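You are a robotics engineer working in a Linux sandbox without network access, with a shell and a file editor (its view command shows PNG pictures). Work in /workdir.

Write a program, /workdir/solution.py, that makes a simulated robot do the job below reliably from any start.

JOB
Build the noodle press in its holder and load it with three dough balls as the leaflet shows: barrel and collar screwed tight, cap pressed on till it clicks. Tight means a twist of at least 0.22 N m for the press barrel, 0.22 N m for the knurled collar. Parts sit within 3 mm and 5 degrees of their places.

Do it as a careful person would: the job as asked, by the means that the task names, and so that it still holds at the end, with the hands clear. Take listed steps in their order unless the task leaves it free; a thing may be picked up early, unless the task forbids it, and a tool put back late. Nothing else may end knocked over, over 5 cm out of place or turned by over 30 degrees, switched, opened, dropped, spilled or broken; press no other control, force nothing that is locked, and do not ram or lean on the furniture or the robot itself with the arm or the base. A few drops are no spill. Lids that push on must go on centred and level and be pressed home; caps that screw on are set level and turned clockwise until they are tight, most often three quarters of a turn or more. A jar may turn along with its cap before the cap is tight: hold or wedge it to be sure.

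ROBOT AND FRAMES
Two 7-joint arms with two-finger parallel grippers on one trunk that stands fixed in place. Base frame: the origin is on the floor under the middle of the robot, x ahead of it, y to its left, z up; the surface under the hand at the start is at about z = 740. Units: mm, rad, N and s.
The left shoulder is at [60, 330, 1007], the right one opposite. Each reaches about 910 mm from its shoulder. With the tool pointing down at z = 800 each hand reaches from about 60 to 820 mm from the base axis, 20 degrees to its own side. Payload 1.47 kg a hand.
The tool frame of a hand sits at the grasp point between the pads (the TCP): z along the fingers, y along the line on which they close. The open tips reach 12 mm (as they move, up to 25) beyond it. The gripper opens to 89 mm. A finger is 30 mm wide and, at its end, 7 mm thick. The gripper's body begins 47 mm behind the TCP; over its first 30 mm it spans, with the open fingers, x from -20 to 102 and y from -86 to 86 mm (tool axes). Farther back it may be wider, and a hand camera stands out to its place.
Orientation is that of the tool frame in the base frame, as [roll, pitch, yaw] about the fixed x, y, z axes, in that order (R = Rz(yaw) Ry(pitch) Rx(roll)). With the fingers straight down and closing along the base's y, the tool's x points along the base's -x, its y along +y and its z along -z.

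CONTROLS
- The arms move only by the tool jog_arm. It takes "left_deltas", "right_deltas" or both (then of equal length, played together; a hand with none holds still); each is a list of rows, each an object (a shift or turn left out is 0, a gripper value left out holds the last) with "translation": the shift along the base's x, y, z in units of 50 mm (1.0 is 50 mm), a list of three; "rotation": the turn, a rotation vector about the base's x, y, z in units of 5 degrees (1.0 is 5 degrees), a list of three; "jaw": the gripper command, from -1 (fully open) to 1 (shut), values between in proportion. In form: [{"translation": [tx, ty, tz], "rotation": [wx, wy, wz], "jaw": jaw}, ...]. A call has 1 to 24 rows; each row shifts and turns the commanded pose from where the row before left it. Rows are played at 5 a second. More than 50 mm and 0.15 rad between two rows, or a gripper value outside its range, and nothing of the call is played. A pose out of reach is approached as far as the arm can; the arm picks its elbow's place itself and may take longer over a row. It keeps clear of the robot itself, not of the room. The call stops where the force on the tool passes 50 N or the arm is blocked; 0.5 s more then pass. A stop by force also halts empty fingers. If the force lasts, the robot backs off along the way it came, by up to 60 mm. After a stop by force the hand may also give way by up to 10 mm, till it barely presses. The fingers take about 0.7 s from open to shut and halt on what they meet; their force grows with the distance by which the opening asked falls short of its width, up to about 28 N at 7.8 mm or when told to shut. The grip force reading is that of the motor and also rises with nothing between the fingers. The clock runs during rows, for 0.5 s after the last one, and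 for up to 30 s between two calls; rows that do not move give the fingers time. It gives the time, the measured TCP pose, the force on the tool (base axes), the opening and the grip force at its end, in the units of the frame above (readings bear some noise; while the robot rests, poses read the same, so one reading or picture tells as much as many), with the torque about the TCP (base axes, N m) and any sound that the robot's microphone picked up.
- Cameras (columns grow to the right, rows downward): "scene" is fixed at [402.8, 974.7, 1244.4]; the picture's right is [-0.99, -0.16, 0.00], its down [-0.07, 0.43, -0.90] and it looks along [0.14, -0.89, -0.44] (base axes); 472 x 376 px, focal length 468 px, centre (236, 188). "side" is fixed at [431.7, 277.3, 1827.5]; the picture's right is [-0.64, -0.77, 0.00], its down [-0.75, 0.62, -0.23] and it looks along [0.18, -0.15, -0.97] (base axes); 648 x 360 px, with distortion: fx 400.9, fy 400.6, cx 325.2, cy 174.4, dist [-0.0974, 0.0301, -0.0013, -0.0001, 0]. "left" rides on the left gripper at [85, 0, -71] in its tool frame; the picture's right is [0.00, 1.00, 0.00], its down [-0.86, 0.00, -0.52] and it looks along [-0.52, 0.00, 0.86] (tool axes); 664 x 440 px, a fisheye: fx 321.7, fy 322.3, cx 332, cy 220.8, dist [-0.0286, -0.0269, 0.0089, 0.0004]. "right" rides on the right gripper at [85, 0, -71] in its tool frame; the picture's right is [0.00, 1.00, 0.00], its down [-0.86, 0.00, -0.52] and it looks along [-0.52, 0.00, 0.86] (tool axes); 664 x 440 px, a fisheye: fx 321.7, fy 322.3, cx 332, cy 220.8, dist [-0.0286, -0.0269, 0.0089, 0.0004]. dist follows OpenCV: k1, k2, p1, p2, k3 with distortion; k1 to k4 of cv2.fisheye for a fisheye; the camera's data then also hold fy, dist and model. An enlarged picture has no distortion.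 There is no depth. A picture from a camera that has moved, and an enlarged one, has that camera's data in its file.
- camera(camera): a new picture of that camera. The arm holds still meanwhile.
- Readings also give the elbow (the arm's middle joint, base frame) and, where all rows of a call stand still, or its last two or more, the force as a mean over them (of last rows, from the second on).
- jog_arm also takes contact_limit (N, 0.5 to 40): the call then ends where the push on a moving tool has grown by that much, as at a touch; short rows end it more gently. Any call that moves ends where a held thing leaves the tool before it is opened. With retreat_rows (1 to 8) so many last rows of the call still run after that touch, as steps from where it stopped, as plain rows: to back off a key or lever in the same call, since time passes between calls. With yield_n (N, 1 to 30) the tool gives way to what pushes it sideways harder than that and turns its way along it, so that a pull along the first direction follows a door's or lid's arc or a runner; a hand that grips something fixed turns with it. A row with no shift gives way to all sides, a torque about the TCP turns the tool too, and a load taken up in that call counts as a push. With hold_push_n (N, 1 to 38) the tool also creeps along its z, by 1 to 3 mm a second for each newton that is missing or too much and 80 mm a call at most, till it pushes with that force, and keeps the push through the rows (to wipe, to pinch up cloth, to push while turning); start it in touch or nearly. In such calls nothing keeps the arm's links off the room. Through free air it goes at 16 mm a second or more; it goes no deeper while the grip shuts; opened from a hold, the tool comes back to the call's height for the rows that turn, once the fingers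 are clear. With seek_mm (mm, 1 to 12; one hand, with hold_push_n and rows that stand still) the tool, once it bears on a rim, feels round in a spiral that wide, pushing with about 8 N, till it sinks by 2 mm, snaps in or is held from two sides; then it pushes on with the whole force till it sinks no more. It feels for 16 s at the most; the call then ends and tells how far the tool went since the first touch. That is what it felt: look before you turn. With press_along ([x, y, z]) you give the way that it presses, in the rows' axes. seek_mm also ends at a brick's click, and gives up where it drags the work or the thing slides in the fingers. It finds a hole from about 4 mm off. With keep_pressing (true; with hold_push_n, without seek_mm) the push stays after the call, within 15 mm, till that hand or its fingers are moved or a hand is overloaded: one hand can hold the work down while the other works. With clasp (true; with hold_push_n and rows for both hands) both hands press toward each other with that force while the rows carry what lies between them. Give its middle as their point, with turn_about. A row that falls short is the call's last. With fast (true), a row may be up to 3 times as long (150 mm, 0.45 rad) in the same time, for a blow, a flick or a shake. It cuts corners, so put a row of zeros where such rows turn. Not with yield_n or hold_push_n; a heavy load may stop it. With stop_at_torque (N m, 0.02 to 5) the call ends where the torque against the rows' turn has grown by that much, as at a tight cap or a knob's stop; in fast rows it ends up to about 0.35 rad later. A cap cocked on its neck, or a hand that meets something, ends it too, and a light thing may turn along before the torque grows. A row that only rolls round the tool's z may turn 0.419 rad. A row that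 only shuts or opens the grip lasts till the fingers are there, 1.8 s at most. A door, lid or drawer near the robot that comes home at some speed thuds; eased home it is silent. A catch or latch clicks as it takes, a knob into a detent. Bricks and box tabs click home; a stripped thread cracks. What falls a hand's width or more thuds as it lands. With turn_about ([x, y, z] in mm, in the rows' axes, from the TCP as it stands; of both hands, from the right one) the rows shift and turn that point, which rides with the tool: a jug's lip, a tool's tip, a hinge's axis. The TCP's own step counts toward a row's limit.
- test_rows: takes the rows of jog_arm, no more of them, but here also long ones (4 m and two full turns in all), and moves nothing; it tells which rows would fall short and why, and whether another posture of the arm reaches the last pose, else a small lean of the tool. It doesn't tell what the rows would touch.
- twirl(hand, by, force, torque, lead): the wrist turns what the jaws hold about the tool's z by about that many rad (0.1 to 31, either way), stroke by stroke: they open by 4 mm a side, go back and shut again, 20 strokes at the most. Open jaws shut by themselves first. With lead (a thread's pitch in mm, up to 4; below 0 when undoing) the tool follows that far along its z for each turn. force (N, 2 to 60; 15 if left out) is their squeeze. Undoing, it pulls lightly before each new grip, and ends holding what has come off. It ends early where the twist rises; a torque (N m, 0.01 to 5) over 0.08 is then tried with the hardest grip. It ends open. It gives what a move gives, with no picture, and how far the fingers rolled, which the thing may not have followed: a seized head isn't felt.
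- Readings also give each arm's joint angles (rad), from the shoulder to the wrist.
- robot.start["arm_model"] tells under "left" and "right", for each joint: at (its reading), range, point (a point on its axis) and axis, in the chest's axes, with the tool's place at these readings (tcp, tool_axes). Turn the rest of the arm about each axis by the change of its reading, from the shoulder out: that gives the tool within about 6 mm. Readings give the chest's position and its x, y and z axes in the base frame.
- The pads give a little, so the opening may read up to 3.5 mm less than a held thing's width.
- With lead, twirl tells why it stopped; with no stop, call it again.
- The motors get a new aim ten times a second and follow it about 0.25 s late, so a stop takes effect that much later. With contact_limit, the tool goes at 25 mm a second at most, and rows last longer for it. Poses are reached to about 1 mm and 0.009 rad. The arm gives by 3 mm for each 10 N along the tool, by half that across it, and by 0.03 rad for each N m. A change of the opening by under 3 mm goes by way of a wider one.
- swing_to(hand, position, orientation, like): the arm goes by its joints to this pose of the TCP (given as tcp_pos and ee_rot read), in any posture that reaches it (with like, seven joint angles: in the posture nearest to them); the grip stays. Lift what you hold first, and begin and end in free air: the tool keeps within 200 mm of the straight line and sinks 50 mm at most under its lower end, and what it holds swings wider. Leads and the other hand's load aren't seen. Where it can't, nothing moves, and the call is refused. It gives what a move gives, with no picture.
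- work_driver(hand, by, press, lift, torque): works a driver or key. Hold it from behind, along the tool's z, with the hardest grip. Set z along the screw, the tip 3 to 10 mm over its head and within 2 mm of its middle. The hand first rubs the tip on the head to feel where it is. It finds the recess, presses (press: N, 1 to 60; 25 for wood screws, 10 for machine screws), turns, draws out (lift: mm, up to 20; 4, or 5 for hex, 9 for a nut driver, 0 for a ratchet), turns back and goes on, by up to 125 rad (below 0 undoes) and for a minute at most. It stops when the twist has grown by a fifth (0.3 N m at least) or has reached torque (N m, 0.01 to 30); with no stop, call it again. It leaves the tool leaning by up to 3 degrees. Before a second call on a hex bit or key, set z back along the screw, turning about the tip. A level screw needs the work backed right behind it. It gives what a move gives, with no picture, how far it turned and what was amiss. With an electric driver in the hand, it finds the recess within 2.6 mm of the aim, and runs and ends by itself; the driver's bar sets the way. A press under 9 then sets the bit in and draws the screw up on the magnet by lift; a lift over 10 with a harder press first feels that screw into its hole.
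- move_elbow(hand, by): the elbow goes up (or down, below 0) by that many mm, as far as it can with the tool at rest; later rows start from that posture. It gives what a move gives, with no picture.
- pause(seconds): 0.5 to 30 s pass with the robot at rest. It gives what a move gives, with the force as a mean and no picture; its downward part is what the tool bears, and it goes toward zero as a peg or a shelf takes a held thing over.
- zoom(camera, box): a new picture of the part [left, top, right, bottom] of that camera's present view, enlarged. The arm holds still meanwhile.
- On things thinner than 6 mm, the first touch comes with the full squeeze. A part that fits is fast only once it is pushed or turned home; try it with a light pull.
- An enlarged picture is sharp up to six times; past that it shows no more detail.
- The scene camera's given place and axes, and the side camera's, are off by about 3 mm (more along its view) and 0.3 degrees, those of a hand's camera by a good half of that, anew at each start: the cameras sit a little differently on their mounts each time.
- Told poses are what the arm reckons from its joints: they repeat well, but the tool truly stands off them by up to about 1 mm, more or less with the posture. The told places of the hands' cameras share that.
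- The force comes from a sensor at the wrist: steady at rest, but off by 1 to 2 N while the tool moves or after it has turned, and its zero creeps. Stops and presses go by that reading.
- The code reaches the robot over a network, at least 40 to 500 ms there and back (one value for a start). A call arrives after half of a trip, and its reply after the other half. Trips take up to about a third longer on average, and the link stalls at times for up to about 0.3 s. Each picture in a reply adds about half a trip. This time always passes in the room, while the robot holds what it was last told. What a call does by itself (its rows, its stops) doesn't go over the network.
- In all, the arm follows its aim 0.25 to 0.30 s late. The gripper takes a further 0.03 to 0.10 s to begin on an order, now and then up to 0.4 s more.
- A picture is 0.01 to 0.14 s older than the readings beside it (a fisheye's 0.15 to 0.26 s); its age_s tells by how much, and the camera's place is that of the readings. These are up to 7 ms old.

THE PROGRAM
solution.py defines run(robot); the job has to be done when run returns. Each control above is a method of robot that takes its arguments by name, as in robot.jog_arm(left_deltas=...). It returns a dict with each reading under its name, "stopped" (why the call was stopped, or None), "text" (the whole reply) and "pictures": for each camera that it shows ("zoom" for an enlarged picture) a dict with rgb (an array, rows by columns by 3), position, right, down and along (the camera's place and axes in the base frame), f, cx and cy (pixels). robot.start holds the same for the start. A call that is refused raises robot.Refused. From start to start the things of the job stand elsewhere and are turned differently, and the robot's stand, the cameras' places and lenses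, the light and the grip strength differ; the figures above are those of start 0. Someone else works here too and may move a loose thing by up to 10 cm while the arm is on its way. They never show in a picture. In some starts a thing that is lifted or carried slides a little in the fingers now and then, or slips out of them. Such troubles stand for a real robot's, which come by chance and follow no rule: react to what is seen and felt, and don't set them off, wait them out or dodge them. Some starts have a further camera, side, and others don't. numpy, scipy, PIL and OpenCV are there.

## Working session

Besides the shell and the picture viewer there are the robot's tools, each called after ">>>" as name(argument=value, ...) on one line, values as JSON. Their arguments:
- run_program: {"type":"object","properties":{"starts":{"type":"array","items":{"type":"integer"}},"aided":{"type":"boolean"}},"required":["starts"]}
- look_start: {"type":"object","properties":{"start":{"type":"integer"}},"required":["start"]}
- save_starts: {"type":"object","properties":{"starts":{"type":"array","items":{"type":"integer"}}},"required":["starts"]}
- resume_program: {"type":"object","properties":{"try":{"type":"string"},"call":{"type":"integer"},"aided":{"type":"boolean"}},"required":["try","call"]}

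Start 0 reads:
t: 0.0
left_tcp_pos: [381.9, 262.2, 1092.2]
left_ee_rot: [-3.142, 0.0, -3.14]
left_contact_force: [0.0, 0.0, 0.0]
left_moment: [0.0, 0.0, 0.0]
left_opening: 88.8
left_gripper_force: 0.1
left_joint angles: [1.019, -0.632, -0.562, 2.138, -0.321, 1.559, -2.587]
left_elbow: [12.0, 462.1, 1270.0]
right_tcp_pos: [390.4, -33.8, 1073.9]
right_ee_rot: [-3.141, 0.0, 3.142]
right_contact_force: [0.0, 0.0, 0.0]
right_moment: [0.0, 0.0, 0.0]
right_opening: 88.8
right_gripper_force: 0.0
right_joint angles: [0.658, -0.122, 0.066, 1.868, 0.009, 1.395, -2.417]
right_elbow: [71.1, -316.9, 1304.0]
chest position: [0.0, -0.1, 1007.0]
chest axes: [[1.0, 0.0004, 0.0], [-0.0004, 1.0, 0.0], [0.0, 0.0, 1.0]]
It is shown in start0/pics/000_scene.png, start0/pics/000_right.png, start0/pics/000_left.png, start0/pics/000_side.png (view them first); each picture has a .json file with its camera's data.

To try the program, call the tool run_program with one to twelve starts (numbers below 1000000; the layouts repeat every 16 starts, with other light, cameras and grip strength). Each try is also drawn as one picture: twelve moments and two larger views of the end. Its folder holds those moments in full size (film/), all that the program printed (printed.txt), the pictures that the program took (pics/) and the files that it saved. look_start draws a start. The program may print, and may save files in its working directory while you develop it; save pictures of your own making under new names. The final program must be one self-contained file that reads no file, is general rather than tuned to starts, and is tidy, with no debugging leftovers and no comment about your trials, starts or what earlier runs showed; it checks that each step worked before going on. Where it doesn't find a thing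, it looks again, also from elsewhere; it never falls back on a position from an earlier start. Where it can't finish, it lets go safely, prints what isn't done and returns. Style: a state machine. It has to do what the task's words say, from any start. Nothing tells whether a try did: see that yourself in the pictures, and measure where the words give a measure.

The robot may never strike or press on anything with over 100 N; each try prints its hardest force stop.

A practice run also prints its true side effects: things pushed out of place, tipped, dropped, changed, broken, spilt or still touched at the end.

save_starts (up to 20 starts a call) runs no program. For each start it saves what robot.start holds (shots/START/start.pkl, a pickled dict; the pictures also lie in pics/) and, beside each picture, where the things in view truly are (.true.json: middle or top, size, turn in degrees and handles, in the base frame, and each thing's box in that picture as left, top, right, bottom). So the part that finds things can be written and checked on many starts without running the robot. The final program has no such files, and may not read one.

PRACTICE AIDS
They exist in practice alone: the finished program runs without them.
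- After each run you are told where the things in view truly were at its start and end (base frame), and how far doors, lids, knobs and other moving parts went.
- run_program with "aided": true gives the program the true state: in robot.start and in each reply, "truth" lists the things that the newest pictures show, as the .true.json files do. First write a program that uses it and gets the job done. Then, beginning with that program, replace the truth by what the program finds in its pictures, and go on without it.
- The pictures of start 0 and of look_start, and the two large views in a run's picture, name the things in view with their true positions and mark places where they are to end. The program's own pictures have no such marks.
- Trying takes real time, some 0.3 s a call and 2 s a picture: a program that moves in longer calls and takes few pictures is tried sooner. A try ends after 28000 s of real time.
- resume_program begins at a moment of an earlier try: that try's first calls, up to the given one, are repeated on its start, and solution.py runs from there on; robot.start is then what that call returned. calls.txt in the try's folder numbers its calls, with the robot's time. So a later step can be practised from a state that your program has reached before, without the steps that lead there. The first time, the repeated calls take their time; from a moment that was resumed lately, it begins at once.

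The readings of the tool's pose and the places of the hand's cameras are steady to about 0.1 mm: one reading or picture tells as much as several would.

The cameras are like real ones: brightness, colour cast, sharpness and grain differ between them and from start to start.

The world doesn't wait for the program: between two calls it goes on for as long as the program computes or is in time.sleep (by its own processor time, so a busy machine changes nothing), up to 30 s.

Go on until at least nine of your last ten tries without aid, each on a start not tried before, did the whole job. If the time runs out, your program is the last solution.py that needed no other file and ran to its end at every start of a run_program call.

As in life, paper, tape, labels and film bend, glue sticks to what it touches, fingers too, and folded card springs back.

```bash
cd /workdir && ls -laR . | head -50 && for f in start0/pics/*.json; do echo $f; cat $f; echo; done; nproc; free -g; python3 -c "import numpy, scipy, cv2, PIL; print(numpy.__version__, scipy.__version__, cv2.__version__, PIL.__version__)"; python3 --version; pip list 2>/dev/null
```

```text
.:
total 16
drwxr-xr-x  4 agent agent 4096 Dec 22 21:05 .
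drwxr-xr-x 22 root  root  4096 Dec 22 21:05 ..
drwxr-xr-x  2 agent agent 4096 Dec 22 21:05 pics
drwxr-xr-x  3 agent agent 4096 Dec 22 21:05 start0

./pics:
total 8
drwxr-xr-x 2 agent agent 4096 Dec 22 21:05 .
drwxr-xr-x 4 agent agent 4096 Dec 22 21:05 ..

./start0:
total 12
drwxr-xr-x 3 agent agent 4096 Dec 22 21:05 .
drwxr-xr-x 4 agent agent 4096 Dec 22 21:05 ..
drwxr-xr-x 2 agent agent 4096 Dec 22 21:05 pics

./start0/pics:
total 1528
drwxr-xr-x 2 agent agent   4096 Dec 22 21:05 .
drwxr-xr-x 3 agent agent   4096 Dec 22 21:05 ..
-rw-r--r-- 1 agent agent    270 Jan  1  1970 000_left.json
-rw-r--r-- 1 agent agent 471194 Jan  1  1970 000_left.png
-rw-r--r-- 1 agent agent    270 Jan  1  1970 000_right.json
-rw-r--r-- 1 agent agent 389426 Jan  1  1970 000_right.png
-rw-r--r-- 1 agent agent    197 Jan  1  1970 000_scene.json
-rw-r--r-- 1 agent agent 309478 Jan  1  1970 000_scene.png
-rw-r--r-- 1 agent agent    277 Jan  1  1970 000_side.json
-rw-r--r-- 1 agent agent 357641 Jan  1  1970 000_side.png
start0/pics/000_left.json
{"position": [296.6, 262.0, 1162.5], "right": [-0.0006, 1.0, 0.0006], "down": [0.8554, 0.0002, 0.5179], "along": [0.5179, 0.0008, -0.8554], "f": 321.7, "cx": 332.0, "cy": 220.8, "fy": 322.3, "dist": [-0.0286, -0.0269, 0.0089, 0.0004], "model": "fisheye", "age_s": 0.214}
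start0/pics/000_right.json
{"position": [304.9, -34.3, 1144.6], "right": [0.0001, 1.0, 0.0005], "down": [0.8557, -0.0003, 0.5176], "along": [0.5176, 0.0004, -0.8557], "f": 321.7, "cx": 332.0, "cy": 220.8, "fy": 322.3, "dist": [-0.0286, -0.0269, 0.0089, 0.0004], "model": "fisheye", "age_s": 0.164}
start0/pics/000_scene.json
{"position": [402.8, 974.7, 1244.4], "right": [-0.9869, -0.1611, 0.0], "down": [-0.0708, 0.4336, -0.8983], "along": [0.1447, -0.8866, -0.4393], "f": 468.5, "cx": 236.0, "cy": 188.0, "age_s": 0.088}
start0/pics/000_side.json
{"position": [431.7, 277.3, 1827.5], "right": [-0.6372, -0.7707, 0.0], "down": [-0.7504, 0.6204, -0.2282], "along": [0.1758, -0.1454, -0.9736], "f": 400.9, "cx": 325.2, "cy": 174.4, "fy": 400.6, "dist": [-0.0974, 0.0301, -0.0013, -0.0001, 0], "model": "radial", "age_s": 0.091}
2
               total        used        free      shared  buff/cache   available
Mem:               3           0           3           0           0           3
Swap:              0           0           0
2.3.5 1.16.1 4.12.0 12.3.0
Python 3.13.15
```

View /workdir/start0/pics/000_scene.png

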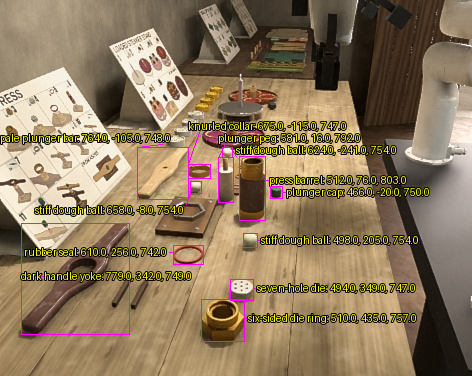

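View /workdir/start0/pics/000_right.png

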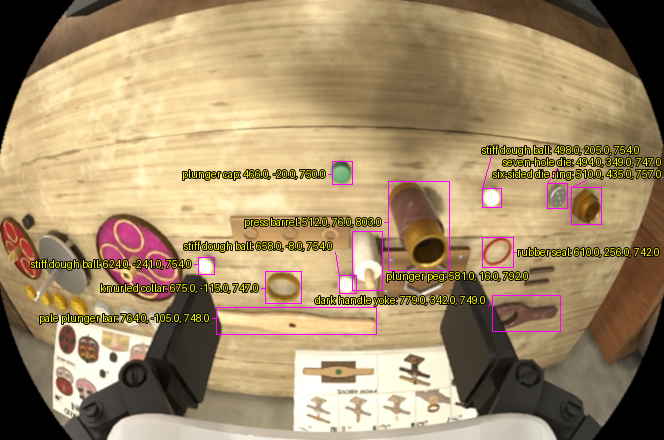

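View /workdir/start0/pics/000_left.png

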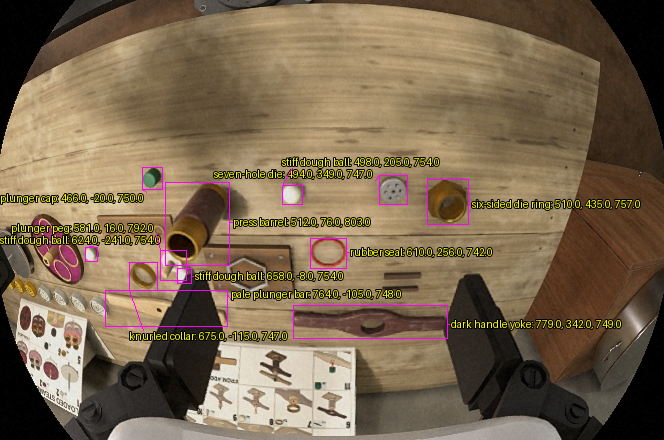

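View /workdir/start0/pics/000_side.png

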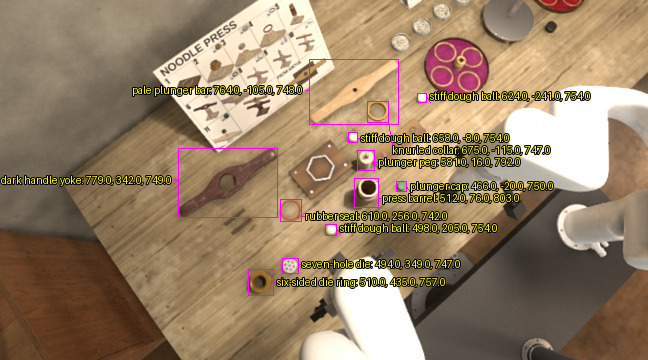

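>>> save_starts(starts=[0,1,2,3,4,5,6,7,8,9,10,11,12,13,14,15])

```text
shots/0: start.pkl, pics/000_scene.true.json, pics/000_right.true.json, pics/000_left.true.json, pics/000_side.true.json
shots/1: start.pkl, pics/000_scene.true.json, pics/000_right.true.json, pics/000_left.true.json, pics/000_side.true.json
shots/2: start.pkl, pics/000_scene.true.json, pics/000_right.true.json, pics/000_left.true.json, pics/000_side.true.json
shots/3: start.pkl, pics/000_scene.true.json, pics/000_right.true.json, pics/000_left.true.json, pics/000_side.true.json
shots/4: start.pkl, pics/000_scene.true.json, pics/000_right.true.json, pics/000_left.true.json, pics/000_side.true.json
shots/5: start.pkl, pics/000_scene.true.json, pics/000_right.true.json, pics/000_left.true.json, pics/000_side.true.json
shots/6: start.pkl, pics/000_scene.true.json, pics/000_right.true.json, pics/000_left.true.json, pics/000_side.true.json
shots/7: start.pkl, pics/000_scene.true.json, pics/000_right.true.json, pics/000_left.true.json, pics/000_side.true.json
shots/8: start.pkl, pics/000_scene.true.json, pics/000_right.true.json, pics/000_left.true.json, pics/000_side.true.json
shots/9: start.pkl, pics/000_scene.true.json, pics/000_right.true.json, pics/000_left.true.json, pics/000_side.true.json
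shots/10: start.pkl, pics/000_scene.true.json, pics/000_right.true.json, pics/000_left.true.json, pics/000_side.true.json
shots/11: start.pkl, pics/000_scene.true.json, pics/000_right.true.json, pics/000_left.true.json, pics/000_side.true.json
shots/12: start.pkl, pics/000_scene.true.json, pics/000_right.true.json, pics/000_left.true.json, pics/000_side.true.json
shots/13: start.pkl, pics/000_scene.true.json, pics/000_right.true.json, pics/000_left.true.json, pics/000_side.true.json
shots/14: start.pkl, pics/000_scene.true.json, pics/000_right.true.json, pics/000_left.true.json, pics/000_side.true.json
shots/15: start.pkl, pics/000_scene.true.json, pics/000_right.true.json, pics/000_left.true.json, pics/000_side.true.json
```

>>> look_start(start=1)

```text
t: 0.0
left_tcp_pos: [422.3, 190.2, 1079.8]
left_ee_rot: [-3.142, -0.002, -3.14]
left_contact_force: [0.0, 0.0, 0.0]
left_moment: [0.0, 0.0, 0.0]
left_opening: 88.7
left_gripper_force: 0.1
left_joint angles: [0.67, -0.316, -0.251, 2.026, -0.079, 1.422, -2.698]
left_elbow: [35.1, 367.1, 1301.1]
right_tcp_pos: [447.7, -118.0, 1026.6]
right_ee_rot: [-3.141, 0.0, 3.141]
right_contact_force: [0.0, 0.0, 0.0]
right_moment: [0.0, 0.0, 0.0]
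right_opening: 88.7
right_gripper_force: 0.0
right_joint angles: [0.63, -0.126, -0.122, 2.005, -0.017, 1.26, -2.627]
right_elbow: [76.2, -326.1, 1303.8]
chest position: [0.0, 0.2, 1007.1]
chest axes: [[1.0, 0.0, 0.0], [0.0, 1.0, 0.0], [0.0, 0.0, 1.0]]
pictures: runs/002_start1/pics/000_scene.png, runs/002_start1/pics/000_right.png, runs/002_start1/pics/000_left.png, runs/002_start1/pics/000_side.png
```

```bash
cd /workdir && ls shots/0 shots/0/pics; for f in shots/0/pics/000_side.true.json; do cat $f; done; python3 -c "
import pickle
d=pickle.load(open('shots/0/start.pkl','rb'))
for k,v in d.items():
    if k=='pictures':
        for c,p in v.items(): print(c,{a:(b if a!='rgb' else b.shape) for a,b in p.items()})
    else: print(k,':',v)
"
```

```text
shots/0:
pics
start.pkl

shots/0/pics:
000_left.json
000_left.png
000_left.true.json
000_right.json
000_right.png
000_right.true.json
000_scene.json
000_scene.png
000_scene.true.json
000_side.json
000_side.png
000_side.true.json
{"time_s": 0.0, "things": [{"name": "six-sided die ring", "centre": [510.0, 435.0, 757.0], "size": [56.0, 65.0, 35.0], "yaw": 161.0, "tilt": 0, "foot_top_z": [740.0, 775.0], "box": [248, 269, 273, 295]}, {"name": "seven-hole die", "centre": [494.0, 349.0, 747.0], "size": [39.0, 39.0, 14.0], "yaw": -22.0, "tilt": 0, "foot_top_z": [740.0, 754.0], "box": [282, 258, 298, 273]}, {"name": "rubber seal", "centre": [610.0, 256.0, 742.0], "size": [57.0, 57.0, 5.0], "yaw": 73.0, "tilt": 0, "foot_top_z": [740.0, 745.0], "box": [280, 199, 301, 221]}, {"name": "dark handle yoke", "centre": [779.0, 342.0, 749.0], "size": [310.0, 72.0, 18.0], "yaw": -95.0, "tilt": 0, "foot_top_z": [740.0, 758.0], "box": [178, 148, 277, 217]}, {"name": "stiff dough ball", "centre": [498.0, 205.0, 754.0], "size": [28.0, 28.0, 28.0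], "yaw": 47.0, "tilt": 0, "foot_top_z": [740.0, 768.0], "box": [325, 224, 336, 235]}, {"name": "stiff dough ball", "centre": [658.0, -8.0, 754.0], "size": [28.0, 28.0, 28.0], "yaw": -22.0, "tilt": 0, "foot_top_z": [740.0, 768.0], "box": [348, 132, 357, 142]}, {"name": "stiff dough ball", "centre": [624.0, -241.0, 754.0], "size": [28.0, 28.0, 28.0], "yaw": 53.0, "tilt": 0, "foot_top_z": [740.0, 768.0], "box": [417, 93, 426, 102]}, {"name": "plunger peg", "centre": [581.0, 16.0, 792.0], "size": [36.0, 36.0, 105.0], "yaw": 62.0, "tilt": 0, "foot_top_z": [740.0, 845.0], "box": [357, 150, 374, 170]}, {"name": "pale plunger bar", "centre": [764.0, -105.0, 748.0], "size": [310.0, 52.0, 16.0], "yaw": -93.0, "tilt": 0, "foot_top_z": [740.0, 756.0], "box": [309, 59, 398, 124]}, {"name": "press barrel", "centre": [512.0, 76.0, 803.0], "size": [56.0, 56.0, 127.0], "yaw": 90.0, "tilt": 0, "foot_top_z": [740.0, 867.0], "box": [354, 178, 378, 207]}, {"name": "knurled collar", "centre": [675.0, -115.0, 747.0], "size": [58.0, 58.0, 14.0], "yaw": -86.0, "tilt": 0, "foot_top_z": [740.0, 754.0], "box": [367, 101, 388, 122]}, {"name": "plunger cap", "centre": [466.0, -20.0, 750.0], "size": [26.0, 26.0, 21.0], "yaw": -102.0, "tilt": 0, "foot_top_z": [740.0, 761.0], "box": [396, 181, 406, 191]}]}stopped : None
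text : t: 0.0
left_tcp_pos: [381.9, 262.2, 1092.2]
left_ee_rot: [-3.142, 0.0, -3.14]
left_contact_force: [0.0, 0.0, 0.0]
left_moment: [0.0, 0.0, 0.0]
left_opening: 88.8
left_gripper_force: 0.1
left_joint angles: [1.019, -0.632, -0.562, 2.138, -0.321, 1.559, -2.587]
left_elbow: [12.0, 462.1, 1270.0]
right_tcp_pos: [390.4, -33.8, 1073.9]
right_ee_rot: [-3.141, 0.0, 3.142]
right_contact_force: [0.0, 0.0, 0.0]
right_moment: [0.0, 0.0, 0.0]
right_opening: 88.8
right_gripper_force: 0.0
right_joint angles: [0.658, -0.122, 0.066, 1.868, 0.009, 1.395, -2.417]
right_elbow: [71.1, -316.9, 1304.0]
chest position: [0.0, -0.1, 1007.0]
chest axes: [[1.0, 0.0004, 0.0], [-0.0004, 1.0, 0.0], [0.0, 0.0, 1.0]]
t : 0.0
left_tcp_pos : [381.9, 262.2, 1092.2]
left_ee_rot : [-3.142, 0.0, -3.14]
left_contact_force : [0.0, 0.0, 0.0]
left_moment : [0.0, 0.0, 0.0]
left_opening : 88.8
left_gripper_force : 0.1
left_joint angles : [1.019, -0.632, -0.562, 2.138, -0.321, 1.559, -2.587]
left_elbow : [12.0, 462.1, 1270.0]
right_tcp_pos : [390.4, -33.8, 1073.9]
right_ee_rot : [-3.141, 0.0, 3.142]
right_contact_force : [0.0, 0.0, 0.0]
right_moment : [0.0, 0.0, 0.0]
right_opening : 88.8
right_gripper_force : 0.0
right_joint angles : [0.658, -0.122, 0.066, 1.868, 0.009, 1.395, -2.417]
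right_elbow : [71.1, -316.9, 1304.0]
chest position : [0.0, -0.1, 1007.0]
chest axes : [[1.0, 0.0004, 0.0], [-0.0004, 1.0, 0.0], [0.0, 0.0, 1.0]]
scene {'position': array([ 402.8,  974.7, 1244.4]), 'right': array([-0.9869, -0.1611,  0.    ]), 'down': array([-0.0708,  0.4336, -0.8983]), 'along': array([ 0.1447, -0.8866, -0.4393]), 'f': 468.5, 'cx': 236.0, 'cy': 188.0, 'age_s': 0.088, 'rgb': (376, 472, 3)}
right {'position': array([ 304.9,  -34.3, 1144.6]), 'right': array([1.e-04, 1.e+00, 5.e-04]), 'down': array([ 8.557e-01, -3.000e-04,  5.176e-01]), 'along': array([ 5.176e-01,  4.000e-04, -8.557e-01]), 'f': 321.7, 'cx': 332.0, 'cy': 220.8, 'fy': 322.3, 'dist': array([-0.0286, -0.0269,  0.0089,  0.0004]), 'model': 'fisheye', 'age_s': 0.164, 'rgb': (440, 664, 3)}
left {'position': array([ 296.6,  262. , 1162.5]), 'right': array([-6.e-04,  1.e+00,  6.e-04]), 'down': array([8.554e-01, 2.000e-04, 5.179e-01]), 'along': array([ 5.179e-01,  8.000e-04, -8.554e-01]), 'f': 321.7, 'cx': 332.0, 'cy': 220.8, 'fy': 322.3, 'dist': array([-0.0286, -0.0269,  0.0089,  0.0004]), 'model': 'fisheye', 'age_s': 0.214, 'rgb': (440, 664, 3)}
side {'position': array([ 431.7,  277.3, 1827.5]), 'right': array([-0.6372, -0.7707,  0.    ]), 'down': array([-0.7504,  0.6204, -0.2282]), 'along': array([ 0.1758, -0.1454, -0.9736]), 'f': 400.9, 'cx': 325.2, 'cy': 174.4, 'fy': 400.6, 'dist': array([-0.0974,  0.0301, -0.0013, -0.0001,  0.    ]), 'model': 'radial', 'age_s': 0.091, 'rgb': (360, 648, 3)}
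arm_model : {'left': {'at': [1.01997, -0.63198, -0.56235, 2.13873, -0.32079, 1.55788, -2.58693], 'range': [[-3.05433, 3.05433], [-2.02458, 2.05949], [-3.05433, 3.05433], [-0.05236, 3.15905], [-3.05433, 3.05433], [-1.65806, 3.10669], [-3.05433, 3.05433]], 'point': [[60.0, 330.0, 0.0], [60.0, 330.0, 0.0], [-30.6, 477.5, 236.4], [12.0, 461.6, 262.6], [316.9, 301.8, 331.8], [316.9, 301.8, 331.8], [381.6, 261.8, 234.9]], 'axis': [[0.0, 0.0, -1.0], [0.8521, 0.5233, 0.0], [0.3092, -0.5034, -0.8069], [0.4957, 0.8093, -0.315], [-0.8505, 0.5259, 0.0127], [0.5259, 0.8505, 0.0004], [-0.0004, -0.0002, 1.0]], 'slides': [False, False, False, False, False, False, False], 'tcp': [381.7, 261.8, 85.1], 'tool_axes': [[-1.0, -0.0009, -0.0004], [-0.0009, 1.0, 0.0002], [0.0004, 0.0002, -1.0]]}, 'right': {'at': [0.65869, -0.12147, 0.06702, 1.8675, 0.0082, 1.39504, -2.41798], 'range': [[-3.05433, 3.05433], [-2.02458, 2.05949], [-3.05433, 3.05433], [-0.05236, 3.15905], [-3.05433, 3.05433], [-1.65806, 3.10669], [-3.05433, 3.05433]], 'point': [[60.0, -330.0, 0.0], [60.0, -330.0, 0.0], [31.9, -351.7, 290.8], [70.9, -317.1, 297.2], [333.3, -84.3, 313.7], [333.3, -84.3, 313.7], [390.3, -34.0, 216.7]], 'axis': [[0.0, 0.0, 1.0], [-0.6121, 0.7908, 0.0], [-0.0958, -0.0741, 0.9926], [-0.6633, 0.7483, -0.0081], [0.7378, 0.6521, -0.1746], [-0.6622, 0.7493, 0.0], [0.0001, 0.0001, -1.0]], 'slides': [False, False, False, False, False, False, False], 'tcp': [390.3, -34.0, 66.9], 'tool_axes': [[-1.0, -0.0003, -0.0001], [-0.0003, 1.0, 0.0001], [0.0001, 0.0001, -1.0]]}}
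```

View /workdir/runs/002_start1/pics/000_side.png

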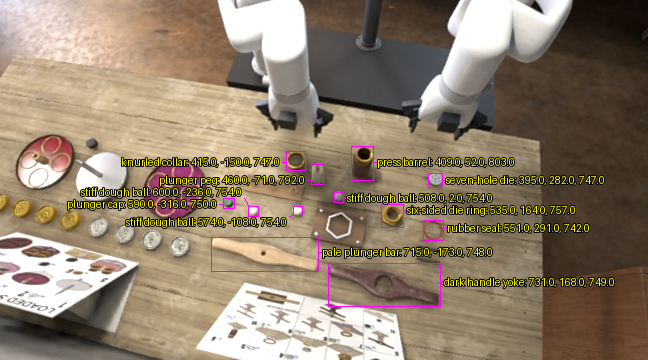

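View /workdir/runs/002_start1/pics/000_scene.png

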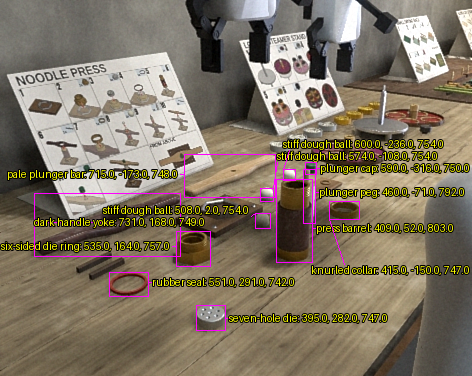

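```bash
cd /workdir && python3 -c "
import json,pickle,glob
for s in range(16):
    T={}
    for c in ['scene','side','left','right']:
        try: d=json.load(open(f'shots/{s}/pics/000_{c}.true.json'))
        except: continue
        for t in d['things']: T[(t['name'],tuple(t['centre']))]=t
    st=pickle.load(open(f'shots/{s}/start.pkl','rb'))
    print('START',s,st['left_tcp_pos'],st['right_tcp_pos'],st['chest position'],list(st['pictures']))
    for k in sorted(T): print('   ',k[0],T[k]['centre'],T[k]['size'],T[k]['yaw'],T[k]['tilt'],T[k]['foot_top_z'], {a:b for a,b in T[k].items() if a not in ('name','centre','size','yaw','tilt','foot_top_z','box')})
"
python3 -c "
from PIL import Image
import pickle
for c in ['left','right','side','scene']:
  W=Image.new('RGB',(664*3,440*3))
  for s in range(9):
    st=pickle.load(open(f'/workdir/shots/{s}/start.pkl','rb'))
    W.paste(Image.fromarray(st['pictures'][c]['rgb']),(664*(s%3),440*(s//3)))
  W.save(f'/workdir/pics/all_{c}.png')
"
```

```text
START 0 [381.9, 262.2, 1092.2] [390.4, -33.8, 1073.9] [0.0, -0.1, 1007.0] ['scene', 'right', 'left', 'side']
    dark handle yoke [779.0, 342.0, 749.0] [310.0, 72.0, 18.0] -95.0 0 [740.0, 758.0] {}
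    knurled collar [675.0, -115.0, 747.0] [58.0, 58.0, 14.0] -86.0 0 [740.0, 754.0] {}
    pale plunger bar [764.0, -105.0, 748.0] [310.0, 52.0, 16.0] -93.0 0 [740.0, 756.0] {}
    plunger cap [466.0, -20.0, 750.0] [26.0, 26.0, 21.0] -102.0 0 [740.0, 761.0] {}
    plunger peg [581.0, 16.0, 792.0] [36.0, 36.0, 105.0] 62.0 0 [740.0, 845.0] {}
    press barrel [512.0, 76.0, 803.0] [56.0, 56.0, 127.0] 90.0 0 [740.0, 867.0] {}
    rubber seal [610.0, 256.0, 742.0] [57.0, 57.0, 5.0] 73.0 0 [740.0, 745.0] {}
    seven-hole die [494.0, 349.0, 747.0] [39.0, 39.0, 14.0] -22.0 0 [740.0, 754.0] {}
    six-sided die ring [510.0, 435.0, 757.0] [56.0, 65.0, 35.0] 161.0 0 [740.0, 775.0] {}
    stiff dough ball [498.0, 205.0, 754.0] [28.0, 28.0, 28.0] 47.0 0 [740.0, 768.0] {}
    stiff dough ball [624.0, -241.0, 754.0] [28.0, 28.0, 28.0] 53.0 0 [740.0, 768.0] {}
    stiff dough ball [658.0, -8.0, 754.0] [28.0, 28.0, 28.0] -22.0 0 [740.0, 768.0] {}
START 1 [422.3, 190.2, 1079.8] [447.7, -118.0, 1026.6] [0.0, 0.2, 1007.1] ['scene', 'right', 'left', 'side']
    dark handle yoke [731.0, 168.0, 749.0] [310.0, 72.0, 18.0] -95.0 0 [740.0, 758.0] {}
    knurled collar [415.0, -150.0, 747.0] [58.0, 58.0, 14.0] 91.0 0 [740.0, 754.0] {}
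    pale plunger bar [715.0, -173.0, 748.0] [310.0, 52.0, 16.0] -91.0 0 [740.0, 756.0] {}
    plunger cap [590.0, -316.0, 750.0] [26.0, 26.0, 21.0] 12.0 0 [740.0, 761.0] {}
    plunger peg [460.0, -71.0, 792.0] [36.0, 36.0, 105.0] -15.0 0 [740.0, 845.0] {}
    press barrel [409.0, 52.0, 803.0] [56.0, 56.0, 127.0] -15.0 0 [740.0, 867.0] {}
    rubber seal [551.0, 291.0, 742.0] [57.0, 57.0, 5.0] 99.0 0 [740.0, 745.0] {}
    seven-hole die [395.0, 282.0, 747.0] [39.0, 39.0, 14.0] -122.0 0 [740.0, 754.0] {}
    six-sided die ring [535.0, 164.0, 757.0] [56.0, 65.0, 35.0] -76.0 0 [740.0, 775.0] {}
    stiff dough ball [508.0, 2.0, 754.0] [28.0, 28.0, 28.0] 19.0 0 [740.0, 768.0] {}
    stiff dough ball [574.0, -108.0, 754.0] [28.0, 28.0, 28.0] -49.0 0 [740.0, 768.0] {}
    stiff dough ball [600.0, -236.0, 754.0] [28.0, 28.0, 28.0] 168.0 0 [740.0, 768.0] {}
START 2 [430.9, 474.7, 1032.9] [462.7, 13.5, 985.6] [-0.0, 0.2, 1007.0] ['scene', 'right', 'left', 'side']
    dark handle yoke [769.0, 278.0, 749.0] [310.0, 72.0, 18.0] -90.0 0 [740.0, 758.0] {}
    knurled collar [400.0, 52.0, 747.0] [58.0, 58.0, 14.0] 11.0 0 [740.0, 754.0] {}
    pale plunger bar [766.0, -65.0, 748.0] [310.0, 52.0, 16.0] -98.0 0 [740.0, 756.0] {}
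    plunger cap [393.0, -59.0, 750.0] [26.0, 26.0, 21.0] -34.0 0 [740.0, 761.0] {}
    plunger peg [534.0, 49.0, 792.0] [36.0, 36.0, 105.0] -24.0 0 [740.0, 845.0] {}
    press barrel [498.0, 455.0, 803.0] [56.0, 56.0, 127.0] 132.0 0 [740.0, 867.0] {}
    rubber seal [588.0, 400.0, 742.0] [57.0, 57.0, 5.0] 96.0 0 [740.0, 745.0] {}
    seven-hole die [564.0, 183.0, 747.0] [39.0, 39.0, 14.0] -63.0 0 [740.0, 754.0] {}
    six-sided die ring [544.0, 260.0, 757.0] [56.0, 65.0, 35.0] -103.0 0 [740.0, 775.0] {}
    stiff dough ball [465.0, 112.0, 754.0] [28.0, 28.0, 28.0] -91.0 0 [740.0, 768.0] {}
    stiff dough ball [474.0, 18.0, 754.0] [28.0, 28.0, 28.0] 141.0 0 [740.0, 768.0] {}
    stiff dough ball [631.0, -96.0, 754.0] [28.0, 28.0, 28.0] -165.0 0 [740.0, 768.0] {}
START 3 [444.2, 236.5, 1032.4] [432.9, -164.7, 1051.3] [0.1, -0.1, 1007.2] ['scene', 'right', 'left', 'side']
    dark handle yoke [722.0, 86.0, 749.0] [310.0, 72.0, 18.0] -96.0 0 [740.0, 758.0] {}
    knurled collar [427.0, -188.0, 747.0] [58.0, 58.0, 14.0] -32.0 0 [740.0, 754.0] {}
    pale plunger bar [718.0, -272.0, 748.0] [310.0, 52.0, 16.0] -85.0 0 [740.0, 756.0] {}
    plunger cap [640.0, -334.0, 750.0] [26.0, 26.0, 21.0] -97.0 0 [740.0, 761.0] {}
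    plunger peg [345.0, -316.0, 792.0] [36.0, 36.0, 105.0] 71.0 0 [740.0, 845.0] {}
    press barrel [528.0, 217.0, 803.0] [56.0, 56.0, 127.0] -44.0 0 [740.0, 867.0] {}
    rubber seal [625.0, 135.0, 752.0] [57.0, 57.0, 5.0] 90.0 0 [750.0, 755.0] {}
    seven-hole die [551.0, 85.0, 747.0] [39.0, 39.0, 14.0] -159.0 0 [740.0, 754.0] {}
    six-sided die ring [453.0, 12.0, 757.0] [56.0, 65.0, 35.0] 1.0 0 [740.0, 775.0] {}
    stiff dough ball [522.0, -201.0, 754.0] [28.0, 28.0, 28.0] 50.0 0 [740.0, 768.0] {}
    stiff dough ball [635.0, -482.0, 754.0] [28.0, 28.0, 28.0] 174.0 0 [740.0, 768.0] {}
    stiff dough ball [636.0, -236.0, 754.0] [28.0, 28.0, 28.0] 51.0 0 [740.0, 768.0] {}
START 4 [443.0, 298.5, 1020.0] [390.5, -28.2, 1065.0] [0.1, -0.2, 1006.9] ['scene', 'right', 'left', 'side']
    dark handle yoke [764.0, 310.0, 749.0] [310.0, 72.0, 18.0] -91.0 0 [740.0, 758.0] {}
    knurled collar [688.0, -246.0, 747.0] [58.0, 58.0, 14.0] 105.0 0 [740.0, 754.0] {}
    pale plunger bar [798.0, -155.0, 748.0] [310.0, 52.0, 16.0] -88.0 0 [740.0, 756.0] {}
    plunger cap [725.0, 88.0, 750.0] [26.0, 26.0, 21.0] 37.0 0 [740.0, 761.0] {}
    plunger peg [527.0, 88.0, 792.0] [36.0, 36.0, 105.0] 178.0 0 [740.0, 845.0] {}
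    press barrel [672.0, 248.0, 803.0] [56.0, 56.0, 127.0] 117.0 0 [740.0, 867.0] {}
    rubber seal [641.0, 358.0, 748.0] [57.0, 57.0, 5.0] 91.0 11 [738.0, 758.0] {}
    seven-hole die [509.0, 292.0, 747.0] [39.0, 39.0, 14.0] 159.0 0 [740.0, 754.0] {}
    six-sided die ring [423.0, 229.0, 757.0] [56.0, 65.0, 35.0] 78.0 0 [740.0, 775.0] {}
    stiff dough ball [487.0, 32.0, 754.0] [28.0, 28.0, 28.0] -16.0 0 [740.0, 768.0] {}
    stiff dough ball [540.0, -281.0, 754.0] [28.0, 28.0, 28.0] -26.0 0 [740.0, 768.0] {}
    stiff dough ball [732.0, -71.0, 754.0] [28.0, 28.0, 28.0] 52.0 0 [740.0, 768.0] {}
START 5 [364.8, 142.7, 1082.2] [428.2, -175.7, 1006.3] [-0.0, 0.1, 1007.0] ['scene', 'right', 'left', 'side']
    dark handle yoke [735.0, 204.0, 749.0] [310.0, 72.0, 18.0] -93.0 0 [740.0, 758.0] {}
    knurled collar [426.0, -27.0, 747.0] [58.0, 58.0, 14.0] 38.0 0 [740.0, 754.0] {}
    pale plunger bar [738.0, -185.0, 748.0] [310.0, 52.0, 16.0] -87.0 0 [740.0, 756.0] {}
    plunger cap [589.0, -353.0, 750.0] [26.0, 26.0, 21.0] 114.0 0 [740.0, 761.0] {}
    plunger peg [525.0, -28.0, 792.0] [36.0, 36.0, 105.0] 146.0 0 [740.0, 845.0] {}
    press barrel [576.0, 121.0, 803.0] [56.0, 56.0, 127.0] -129.0 0 [740.0, 867.0] {}
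    rubber seal [632.0, 270.0, 749.0] [57.0, 57.0, 5.0] 75.0 14 [739.0, 760.0] {}
    seven-hole die [461.0, 123.0, 747.0] [39.0, 39.0, 14.0] 60.0 0 [740.0, 754.0] {}
    six-sided die ring [473.0, 233.0, 757.0] [56.0, 65.0, 35.0] -69.0 0 [740.0, 775.0] {}
    stiff dough ball [521.0, -266.0, 762.0] [28.0, 28.0, 28.0] 48.0 0 [748.0, 776.0] {}
    stiff dough ball [592.0, -173.0, 754.0] [28.0, 28.0, 28.0] -79.0 0 [740.0, 768.0] {}
    stiff dough ball [672.0, -318.0, 754.0] [28.0, 28.0, 28.0] 88.0 0 [740.0, 768.0] {}
START 6 [379.4, 376.3, 1067.7] [459.3, -55.7, 1005.8] [0.1, 0.1, 1006.9] ['scene', 'right', 'left', 'side']
    dark handle yoke [787.0, 358.0, 749.0] [310.0, 72.0, 18.0] -92.0 0 [740.0, 758.0] {}
    knurled collar [436.0, -104.0, 747.0] [58.0, 58.0, 14.0] 156.0 0 [740.0, 754.0] {}
    pale plunger bar [792.0, -32.0, 748.0] [310.0, 52.0, 16.0] 80.0 0 [740.0, 756.0] {}
    plunger cap [673.0, -50.0, 750.0] [26.0, 26.0, 21.0] 7.0 0 [740.0, 761.0] {}
    plunger peg [685.0, -157.0, 792.0] [36.0, 36.0, 105.0] 61.0 0 [740.0, 845.0] {}
    press barrel [628.0, 282.0, 803.0] [56.0, 56.0, 127.0] -75.0 0 [740.0, 867.0] {}
    rubber seal [625.0, 366.0, 742.0] [57.0, 57.0, 5.0] 89.0 0 [740.0, 745.0] {}
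    seven-hole die [454.0, 367.0, 747.0] [39.0, 39.0, 14.0] 46.0 0 [740.0, 754.0] {}
    six-sided die ring [536.0, 211.0, 757.0] [56.0, 65.0, 35.0] 171.0 0 [740.0, 775.0] {}
    stiff dough ball [522.0, -6.0, 754.0] [28.0, 28.0, 28.0] -61.0 0 [740.0, 768.0] {}
    stiff dough ball [680.0, -244.0, 754.0] [28.0, 28.0, 28.0] 137.0 0 [740.0, 768.0] {}
    stiff dough ball [708.0, 277.0, 754.0] [28.0, 28.0, 28.0] 23.0 0 [740.0, 768.0] {}
START 7 [361.3, 377.6, 1092.5] [525.6, 4.1, 990.8] [-0.1, -0.1, 1007.0] ['scene', 'right', 'left', 'side']
    dark handle yoke [723.0, 233.0, 749.0] [310.0, 72.0, 18.0] 88.0 0 [740.0, 758.0] {}
    knurled collar [595.0, -60.0, 747.0] [58.0, 58.0, 14.0] -111.0 0 [740.0, 754.0] {}
    pale plunger bar [688.0, -104.0, 748.0] [310.0, 52.0, 16.0] -93.0 0 [740.0, 756.0] {}
    plunger cap [464.0, 195.0, 750.0] [26.0, 26.0, 21.0] -164.0 0 [740.0, 761.0] {}
    plunger peg [592.0, -210.0, 792.0] [36.0, 36.0, 105.0] 120.0 0 [740.0, 845.0] {}
    press barrel [626.0, 286.0, 803.0] [56.0, 56.0, 127.0] -118.0 0 [740.0, 867.0] {}
    press leaflet [911.0, 167.0, 873.0] [420.0, 193.0, 265.0] -90.0 0 [740.0, 1005.0] {}
    rubber seal [588.0, 402.0, 749.0] [57.0, 57.0, 5.0] 90.0 12 [739.0, 758.0] {}
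    seven-hole die [538.0, 302.0, 747.0] [39.0, 39.0, 14.0] -98.0 0 [740.0, 754.0] {}
    six-sided die ring [360.0, 261.0, 757.0] [56.0, 65.0, 35.0] -122.0 0 [740.0, 775.0] {}
    stiff dough ball [384.0, -212.0, 754.0] [28.0, 28.0, 28.0] -37.0 0 [740.0, 768.0] {}
    stiff dough ball [441.0, -72.0, 754.0] [28.0, 28.0, 28.0] 90.0 0 [740.0, 768.0] {}
    stiff dough ball [526.0, 148.0, 754.0] [28.0, 28.0, 28.0] -40.0 0 [740.0, 768.0] {}
START 8 [477.4, 430.9, 991.7] [462.6, 15.0, 1080.0] [0.0, 0.1, 1007.0] ['scene', 'right', 'left', 'side']
    dark handle yoke [782.0, 373.0, 749.0] [310.0, 72.0, 18.0] -93.0 0 [740.0, 758.0] {}
    knurled collar [447.0, 191.0, 747.0] [58.0, 58.0, 14.0] -75.0 0 [740.0, 754.0] {}
    pale plunger bar [782.0, -8.0, 748.0] [310.0, 52.0, 16.0] -90.0 0 [740.0, 756.0] {}
    plunger cap [687.0, -131.0, 750.0] [26.0, 26.0, 21.0] 108.0 0 [740.0, 761.0] {}
    plunger peg [671.0, 39.0, 792.0] [36.0, 36.0, 105.0] 179.0 0 [740.0, 845.0] {}
    press barrel [684.0, 340.0, 803.0] [56.0, 56.0, 127.0] -108.0 0 [740.0, 867.0] {}
    rubber seal [604.0, 449.0, 742.0] [57.0, 57.0, 5.0] 67.0 0 [740.0, 745.0] {}
    seven-hole die [451.0, 365.0, 747.0] [39.0, 39.0, 14.0] -150.0 0 [740.0, 754.0] {}
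    six-sided die ring [550.0, 242.0, 757.0] [56.0, 65.0, 35.0] 115.0 0 [740.0, 775.0] {}
    stiff dough ball [413.0, 98.0, 754.0] [28.0, 28.0, 28.0] -177.0 0 [740.0, 768.0] {}
    stiff dough ball [528.0, 146.0, 754.0] [28.0, 28.0, 28.0] -103.0 0 [740.0, 768.0] {}
    stiff dough ball [679.0, -53.0, 754.0] [28.0, 28.0, 28.0] 143.0 0 [740.0, 768.0] {}
START 9 [479.4, 398.3, 1022.7] [462.0, -27.7, 1044.7] [-0.0, 0.1, 1007.0] ['scene', 'right', 'left', 'side']
    dark handle yoke [837.0, 358.0, 749.0] [310.0, 72.0, 18.0] -85.0 0 [740.0, 758.0] {}
    knurled collar [489.0, 35.0, 747.0] [58.0, 58.0, 14.0] -162.0 0 [740.0, 754.0] {}
    pale plunger bar [821.0, -82.0, 748.0] [310.0, 52.0, 16.0] 79.0 0 [740.0, 756.0] {}
    plunger cap [453.0, -195.0, 750.0] [26.0, 26.0, 21.0] -141.0 0 [740.0, 761.0] {}
    plunger peg [563.0, -57.0, 792.0] [36.0, 36.0, 105.0] -132.0 0 [740.0, 845.0] {}
    press barrel [688.0, 306.0, 803.0] [56.0, 56.0, 127.0] 75.0 0 [740.0, 867.0] {}
    rubber seal [699.0, 430.0, 748.0] [57.0, 57.0, 5.0] 75.0 11 [738.0, 758.0] {}
    seven-hole die [617.0, 506.0, 747.0] [39.0, 39.0, 14.0] -76.0 0 [740.0, 754.0] {}
    six-sided die ring [558.0, 246.0, 757.0] [56.0, 65.0, 35.0] -140.0 0 [740.0, 775.0] {}
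    stiff dough ball [520.0, -121.0, 754.0] [28.0, 28.0, 28.0] -27.0 0 [740.0, 768.0] {}
    stiff dough ball [583.0, 74.0, 754.0] [28.0, 28.0, 28.0] 136.0 0 [740.0, 768.0] {}
    stiff dough ball [664.0, -10.0, 754.0] [28.0, 28.0, 28.0] 119.0 0 [740.0, 768.0] {}
START 10 [355.3, 165.8, 1092.4] [453.2, -91.3, 988.2] [-0.0, -0.1, 1007.0] ['scene', 'right', 'left', 'side']
    dark handle yoke [743.0, 198.0, 749.0] [310.0, 72.0, 18.0] -93.0 0 [740.0, 758.0] {}
    knurled collar [449.0, -19.0, 747.0] [58.0, 58.0, 14.0] 144.0 0 [740.0, 754.0] {}
    pale plunger bar [738.0, -182.0, 748.0] [310.0, 52.0, 16.0] 91.0 0 [740.0, 756.0] {}
    plunger cap [581.0, -104.0, 750.0] [26.0, 26.0, 21.0] -66.0 0 [740.0, 761.0] {}
    plunger peg [464.0, -169.0, 792.0] [36.0, 36.0, 105.0] -76.0 0 [740.0, 845.0] {}
    press barrel [630.0, 140.0, 803.0] [56.0, 56.0, 127.0] 39.0 0 [740.0, 867.0] {}
    rubber seal [624.0, 283.0, 752.0] [57.0, 57.0, 5.0] 97.0 0 [750.0, 755.0] {}
    seven-hole die [543.0, 303.0, 747.0] [39.0, 39.0, 14.0] 56.0 0 [740.0, 754.0] {}
    six-sided die ring [483.0, 177.0, 757.0] [56.0, 65.0, 35.0] 10.0 0 [740.0, 775.0] {}
    stiff dough ball [334.0, -218.0, 754.0] [28.0, 28.0, 28.0] 97.0 0 [740.0, 768.0] {}
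    stiff dough ball [531.0, -156.0, 762.0] [28.0, 28.0, 28.0] 72.0 0 [748.0, 776.0] {}
    stiff dough ball [618.0, -195.0, 754.0] [28.0, 28.0, 28.0] 159.0 0 [740.0, 768.0] {}
START 11 [454.7, 280.0, 991.2] [455.8, -80.6, 997.6] [-0.1, 0.1, 1007.0] ['scene', 'right', 'left', 'side']
    dark handle yoke [731.0, 273.0, 749.0] [310.0, 72.0, 18.0] -94.0 0 [740.0, 758.0] {}
    knurled collar [621.0, -142.0, 747.0] [58.0, 58.0, 14.0] 72.0 0 [740.0, 754.0] {}
    pale plunger bar [713.0, -83.0, 748.0] [310.0, 52.0, 16.0] -94.0 0 [740.0, 756.0] {}
    plunger cap [628.0, -27.0, 750.0] [26.0, 26.0, 21.0] 172.0 0 [740.0, 761.0] {}
    plunger peg [494.0, 69.0, 792.0] [36.0, 36.0, 105.0] -19.0 0 [740.0, 845.0] {}
    press barrel [428.0, 212.0, 803.0] [56.0, 56.0, 127.0] 108.0 0 [740.0, 867.0] {}
    rubber seal [611.0, 247.0, 742.0] [57.0, 57.0, 5.0] 78.0 0 [740.0, 745.0] {}
    seven-hole die [520.0, 351.0, 747.0] [39.0, 39.0, 14.0] -158.0 0 [740.0, 754.0] {}
    six-sided die ring [403.0, 126.0, 757.0] [56.0, 65.0, 35.0] -87.0 0 [740.0, 775.0] {}
    stiff dough ball [368.0, -20.0, 754.0] [28.0, 28.0, 28.0] -63.0 0 [740.0, 768.0] {}
    stiff dough ball [514.0, -300.0, 754.0] [28.0, 28.0, 28.0] 44.0 0 [740.0, 768.0] {}
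    stiff dough ball [608.0, -266.0, 754.0] [28.0, 28.0, 28.0] -35.0 0 [740.0, 768.0] {}
START 12 [396.8, 237.6, 1091.9] [449.1, -111.4, 997.7] [0.1, 0.0, 1007.0] ['scene', 'right', 'left', 'side']
    dark handle yoke [717.0, 155.0, 749.0] [310.0, 72.0, 18.0] -90.0 0 [740.0, 758.0] {}
    knurled collar [400.0, -211.0, 747.0] [58.0, 58.0, 14.0] 12.0 0 [740.0, 754.0] {}
    pale plunger bar [727.0, -186.0, 748.0] [310.0, 52.0, 16.0] 81.0 0 [740.0, 756.0] {}
    plunger cap [611.0, -214.0, 750.0] [26.0, 26.0, 21.0] -168.0 0 [740.0, 761.0] {}
    plunger peg [587.0, -282.0, 792.0] [36.0, 36.0, 105.0] 117.0 0 [740.0, 845.0] {}
    press barrel [493.0, 302.0, 803.0] [56.0, 56.0, 127.0] 124.0 0 [740.0, 867.0] {}
    rubber seal [530.0, 147.0, 742.0] [57.0, 57.0, 5.0] 113.0 0 [740.0, 745.0] {}
    seven-hole die [471.0, -15.0, 747.0] [39.0, 39.0, 14.0] 89.0 0 [740.0, 754.0] {}
    six-sided die ring [430.0, 173.0, 757.0] [56.0, 65.0, 35.0] -123.0 0 [740.0, 775.0] {}
    stiff dough ball [479.0, -70.0, 754.0] [28.0, 28.0, 28.0] 155.0 0 [740.0, 768.0] {}
    stiff dough ball [498.0, -376.0, 754.0] [28.0, 28.0, 28.0] 19.0 0 [740.0, 768.0] {}
    stiff dough ball [535.0, 70.0, 754.0] [28.0, 28.0, 28.0] 171.0 0 [740.0, 768.0] {}
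START 13 [394.9, 360.0, 1061.5] [506.3, -22.2, 1076.8] [-0.1, -0.0, 1007.1] ['scene', 'right', 'left', 'side']
    dark handle yoke [726.0, 266.0, 749.0] [310.0, 72.0, 18.0] -89.0 0 [740.0, 758.0] {}
    knurled collar [461.0, 153.0, 747.0] [58.0, 58.0, 14.0] -65.0 0 [740.0, 754.0] {}
    pale plunger bar [734.0, -64.0, 748.0] [310.0, 52.0, 16.0] -94.0 0 [740.0, 756.0] {}
    plunger cap [625.0, -42.0, 750.0] [26.0, 26.0, 21.0] -97.0 0 [740.0, 761.0] {}
    plunger peg [632.0, -151.0, 792.0] [36.0, 36.0, 105.0] -6.0 0 [740.0, 845.0] {}
    press barrel [370.0, 77.0, 803.0] [56.0, 56.0, 127.0] -63.0 0 [740.0, 867.0] {}
    rubber seal [618.0, 350.0, 749.0] [57.0, 57.0, 5.0] 90.0 14 [738.0, 761.0] {}
    seven-hole die [673.0, 465.0, 747.0] [39.0, 39.0, 14.0] 3.0 0 [740.0, 754.0] {}
    six-sided die ring [533.0, 371.0, 757.0] [56.0, 65.0, 35.0] -23.0 0 [740.0, 775.0] {}
    stiff dough ball [382.0, -90.0, 754.0] [28.0, 28.0, 28.0] 40.0 0 [740.0, 768.0] {}
    stiff dough ball [383.0, 2.0, 754.0] [28.0, 28.0, 28.0] 149.0 0 [740.0, 768.0] {}
    stiff dough ball [565.0, -90.0, 754.0] [28.0, 28.0, 28.0] 111.0 0 [740.0, 768.0] {}
START 14 [300.7, 649.9, 1030.1] [380.7, -91.4, 1075.0] [0.1, 0.0, 1007.0] ['scene', 'right', 'left', 'side']
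    dark handle yoke [772.0, 179.0, 749.0] [310.0, 72.0, 18.0] -95.0 0 [740.0, 758.0] {}
    knurled collar [463.0, -102.0, 747.0] [58.0, 58.0, 14.0] -150.0 0 [740.0, 754.0] {}
    pale plunger bar [818.0, -193.0, 748.0] [310.0, 52.0, 16.0] 92.0 0 [740.0, 756.0] {}
    plunger cap [599.0, -377.0, 750.0] [26.0, 26.0, 21.0] -167.0 0 [740.0, 761.0] {}
    plunger peg [664.0, -251.0, 792.0] [36.0, 36.0, 105.0] 61.0 0 [740.0, 845.0] {}
    press barrel [507.0, 225.0, 803.0] [56.0, 56.0, 127.0] -70.0 0 [740.0, 867.0] {}
    rubber seal [597.0, 281.0, 742.0] [57.0, 57.0, 5.0] 80.0 0 [740.0, 745.0] {}
    seven-hole die [614.0, 147.0, 747.0] [39.0, 39.0, 14.0] 28.0 0 [740.0, 754.0] {}
    six-sided die ring [374.0, 114.0, 757.0] [56.0, 65.0, 35.0] 1.0 0 [740.0, 775.0] {}
    stiff dough ball [442.0, -268.0, 754.0] [28.0, 28.0, 28.0] -22.0 0 [740.0, 768.0] {}
    stiff dough ball [527.0, 14.0, 754.0] [28.0, 28.0, 28.0] 31.0 0 [740.0, 768.0] {}
    stiff dough ball [719.0, -116.0, 754.0] [28.0, 28.0, 28.0] -10.0 0 [740.0, 768.0] {}
START 15 [391.6, 246.1, 1065.9] [444.2, -129.9, 1062.9] [0.0, -0.1, 1007.1] ['scene', 'right', 'left', 'side']
    dark handle yoke [737.0, 193.0, 749.0] [310.0, 72.0, 18.0] -90.0 0 [740.0, 758.0] {}
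    knurled collar [410.0, 0.0, 747.0] [58.0, 58.0, 14.0] 2.0 0 [740.0, 754.0] {}
    pale plunger bar [743.0, -148.0, 748.0] [310.0, 52.0, 16.0] -91.0 0 [740.0, 756.0] {}
    plunger cap [653.0, -253.0, 750.0] [26.0, 26.0, 21.0] 30.0 0 [740.0, 761.0] {}
    plunger peg [462.0, -134.0, 792.0] [36.0, 36.0, 105.0] -19.0 0 [740.0, 845.0] {}
    press barrel [571.0, 174.0, 803.0] [56.0, 56.0, 127.0] -132.0 0 [740.0, 867.0] {}
    rubber seal [534.0, 264.0, 742.0] [57.0, 57.0, 5.0] 77.0 0 [740.0, 745.0] {}
    seven-hole die [529.0, 388.0, 747.0] [39.0, 39.0, 14.0] 154.0 0 [740.0, 754.0] {}
    six-sided die ring [454.0, 160.0, 757.0] [56.0, 65.0, 35.0] -7.0 0 [740.0, 775.0] {}
    stiff dough ball [498.0, 41.0, 754.0] [28.0, 28.0, 28.0] 180.0 0 [740.0, 768.0] {}
    stiff dough ball [594.0, -148.0, 754.0] [28.0, 28.0, 28.0] 11.0 0 [740.0, 768.0] {}
    stiff dough ball [624.0, -201.0, 754.0] [28.0, 28.0, 28.0] 153.0 0 [740.0, 768.0] {}
```

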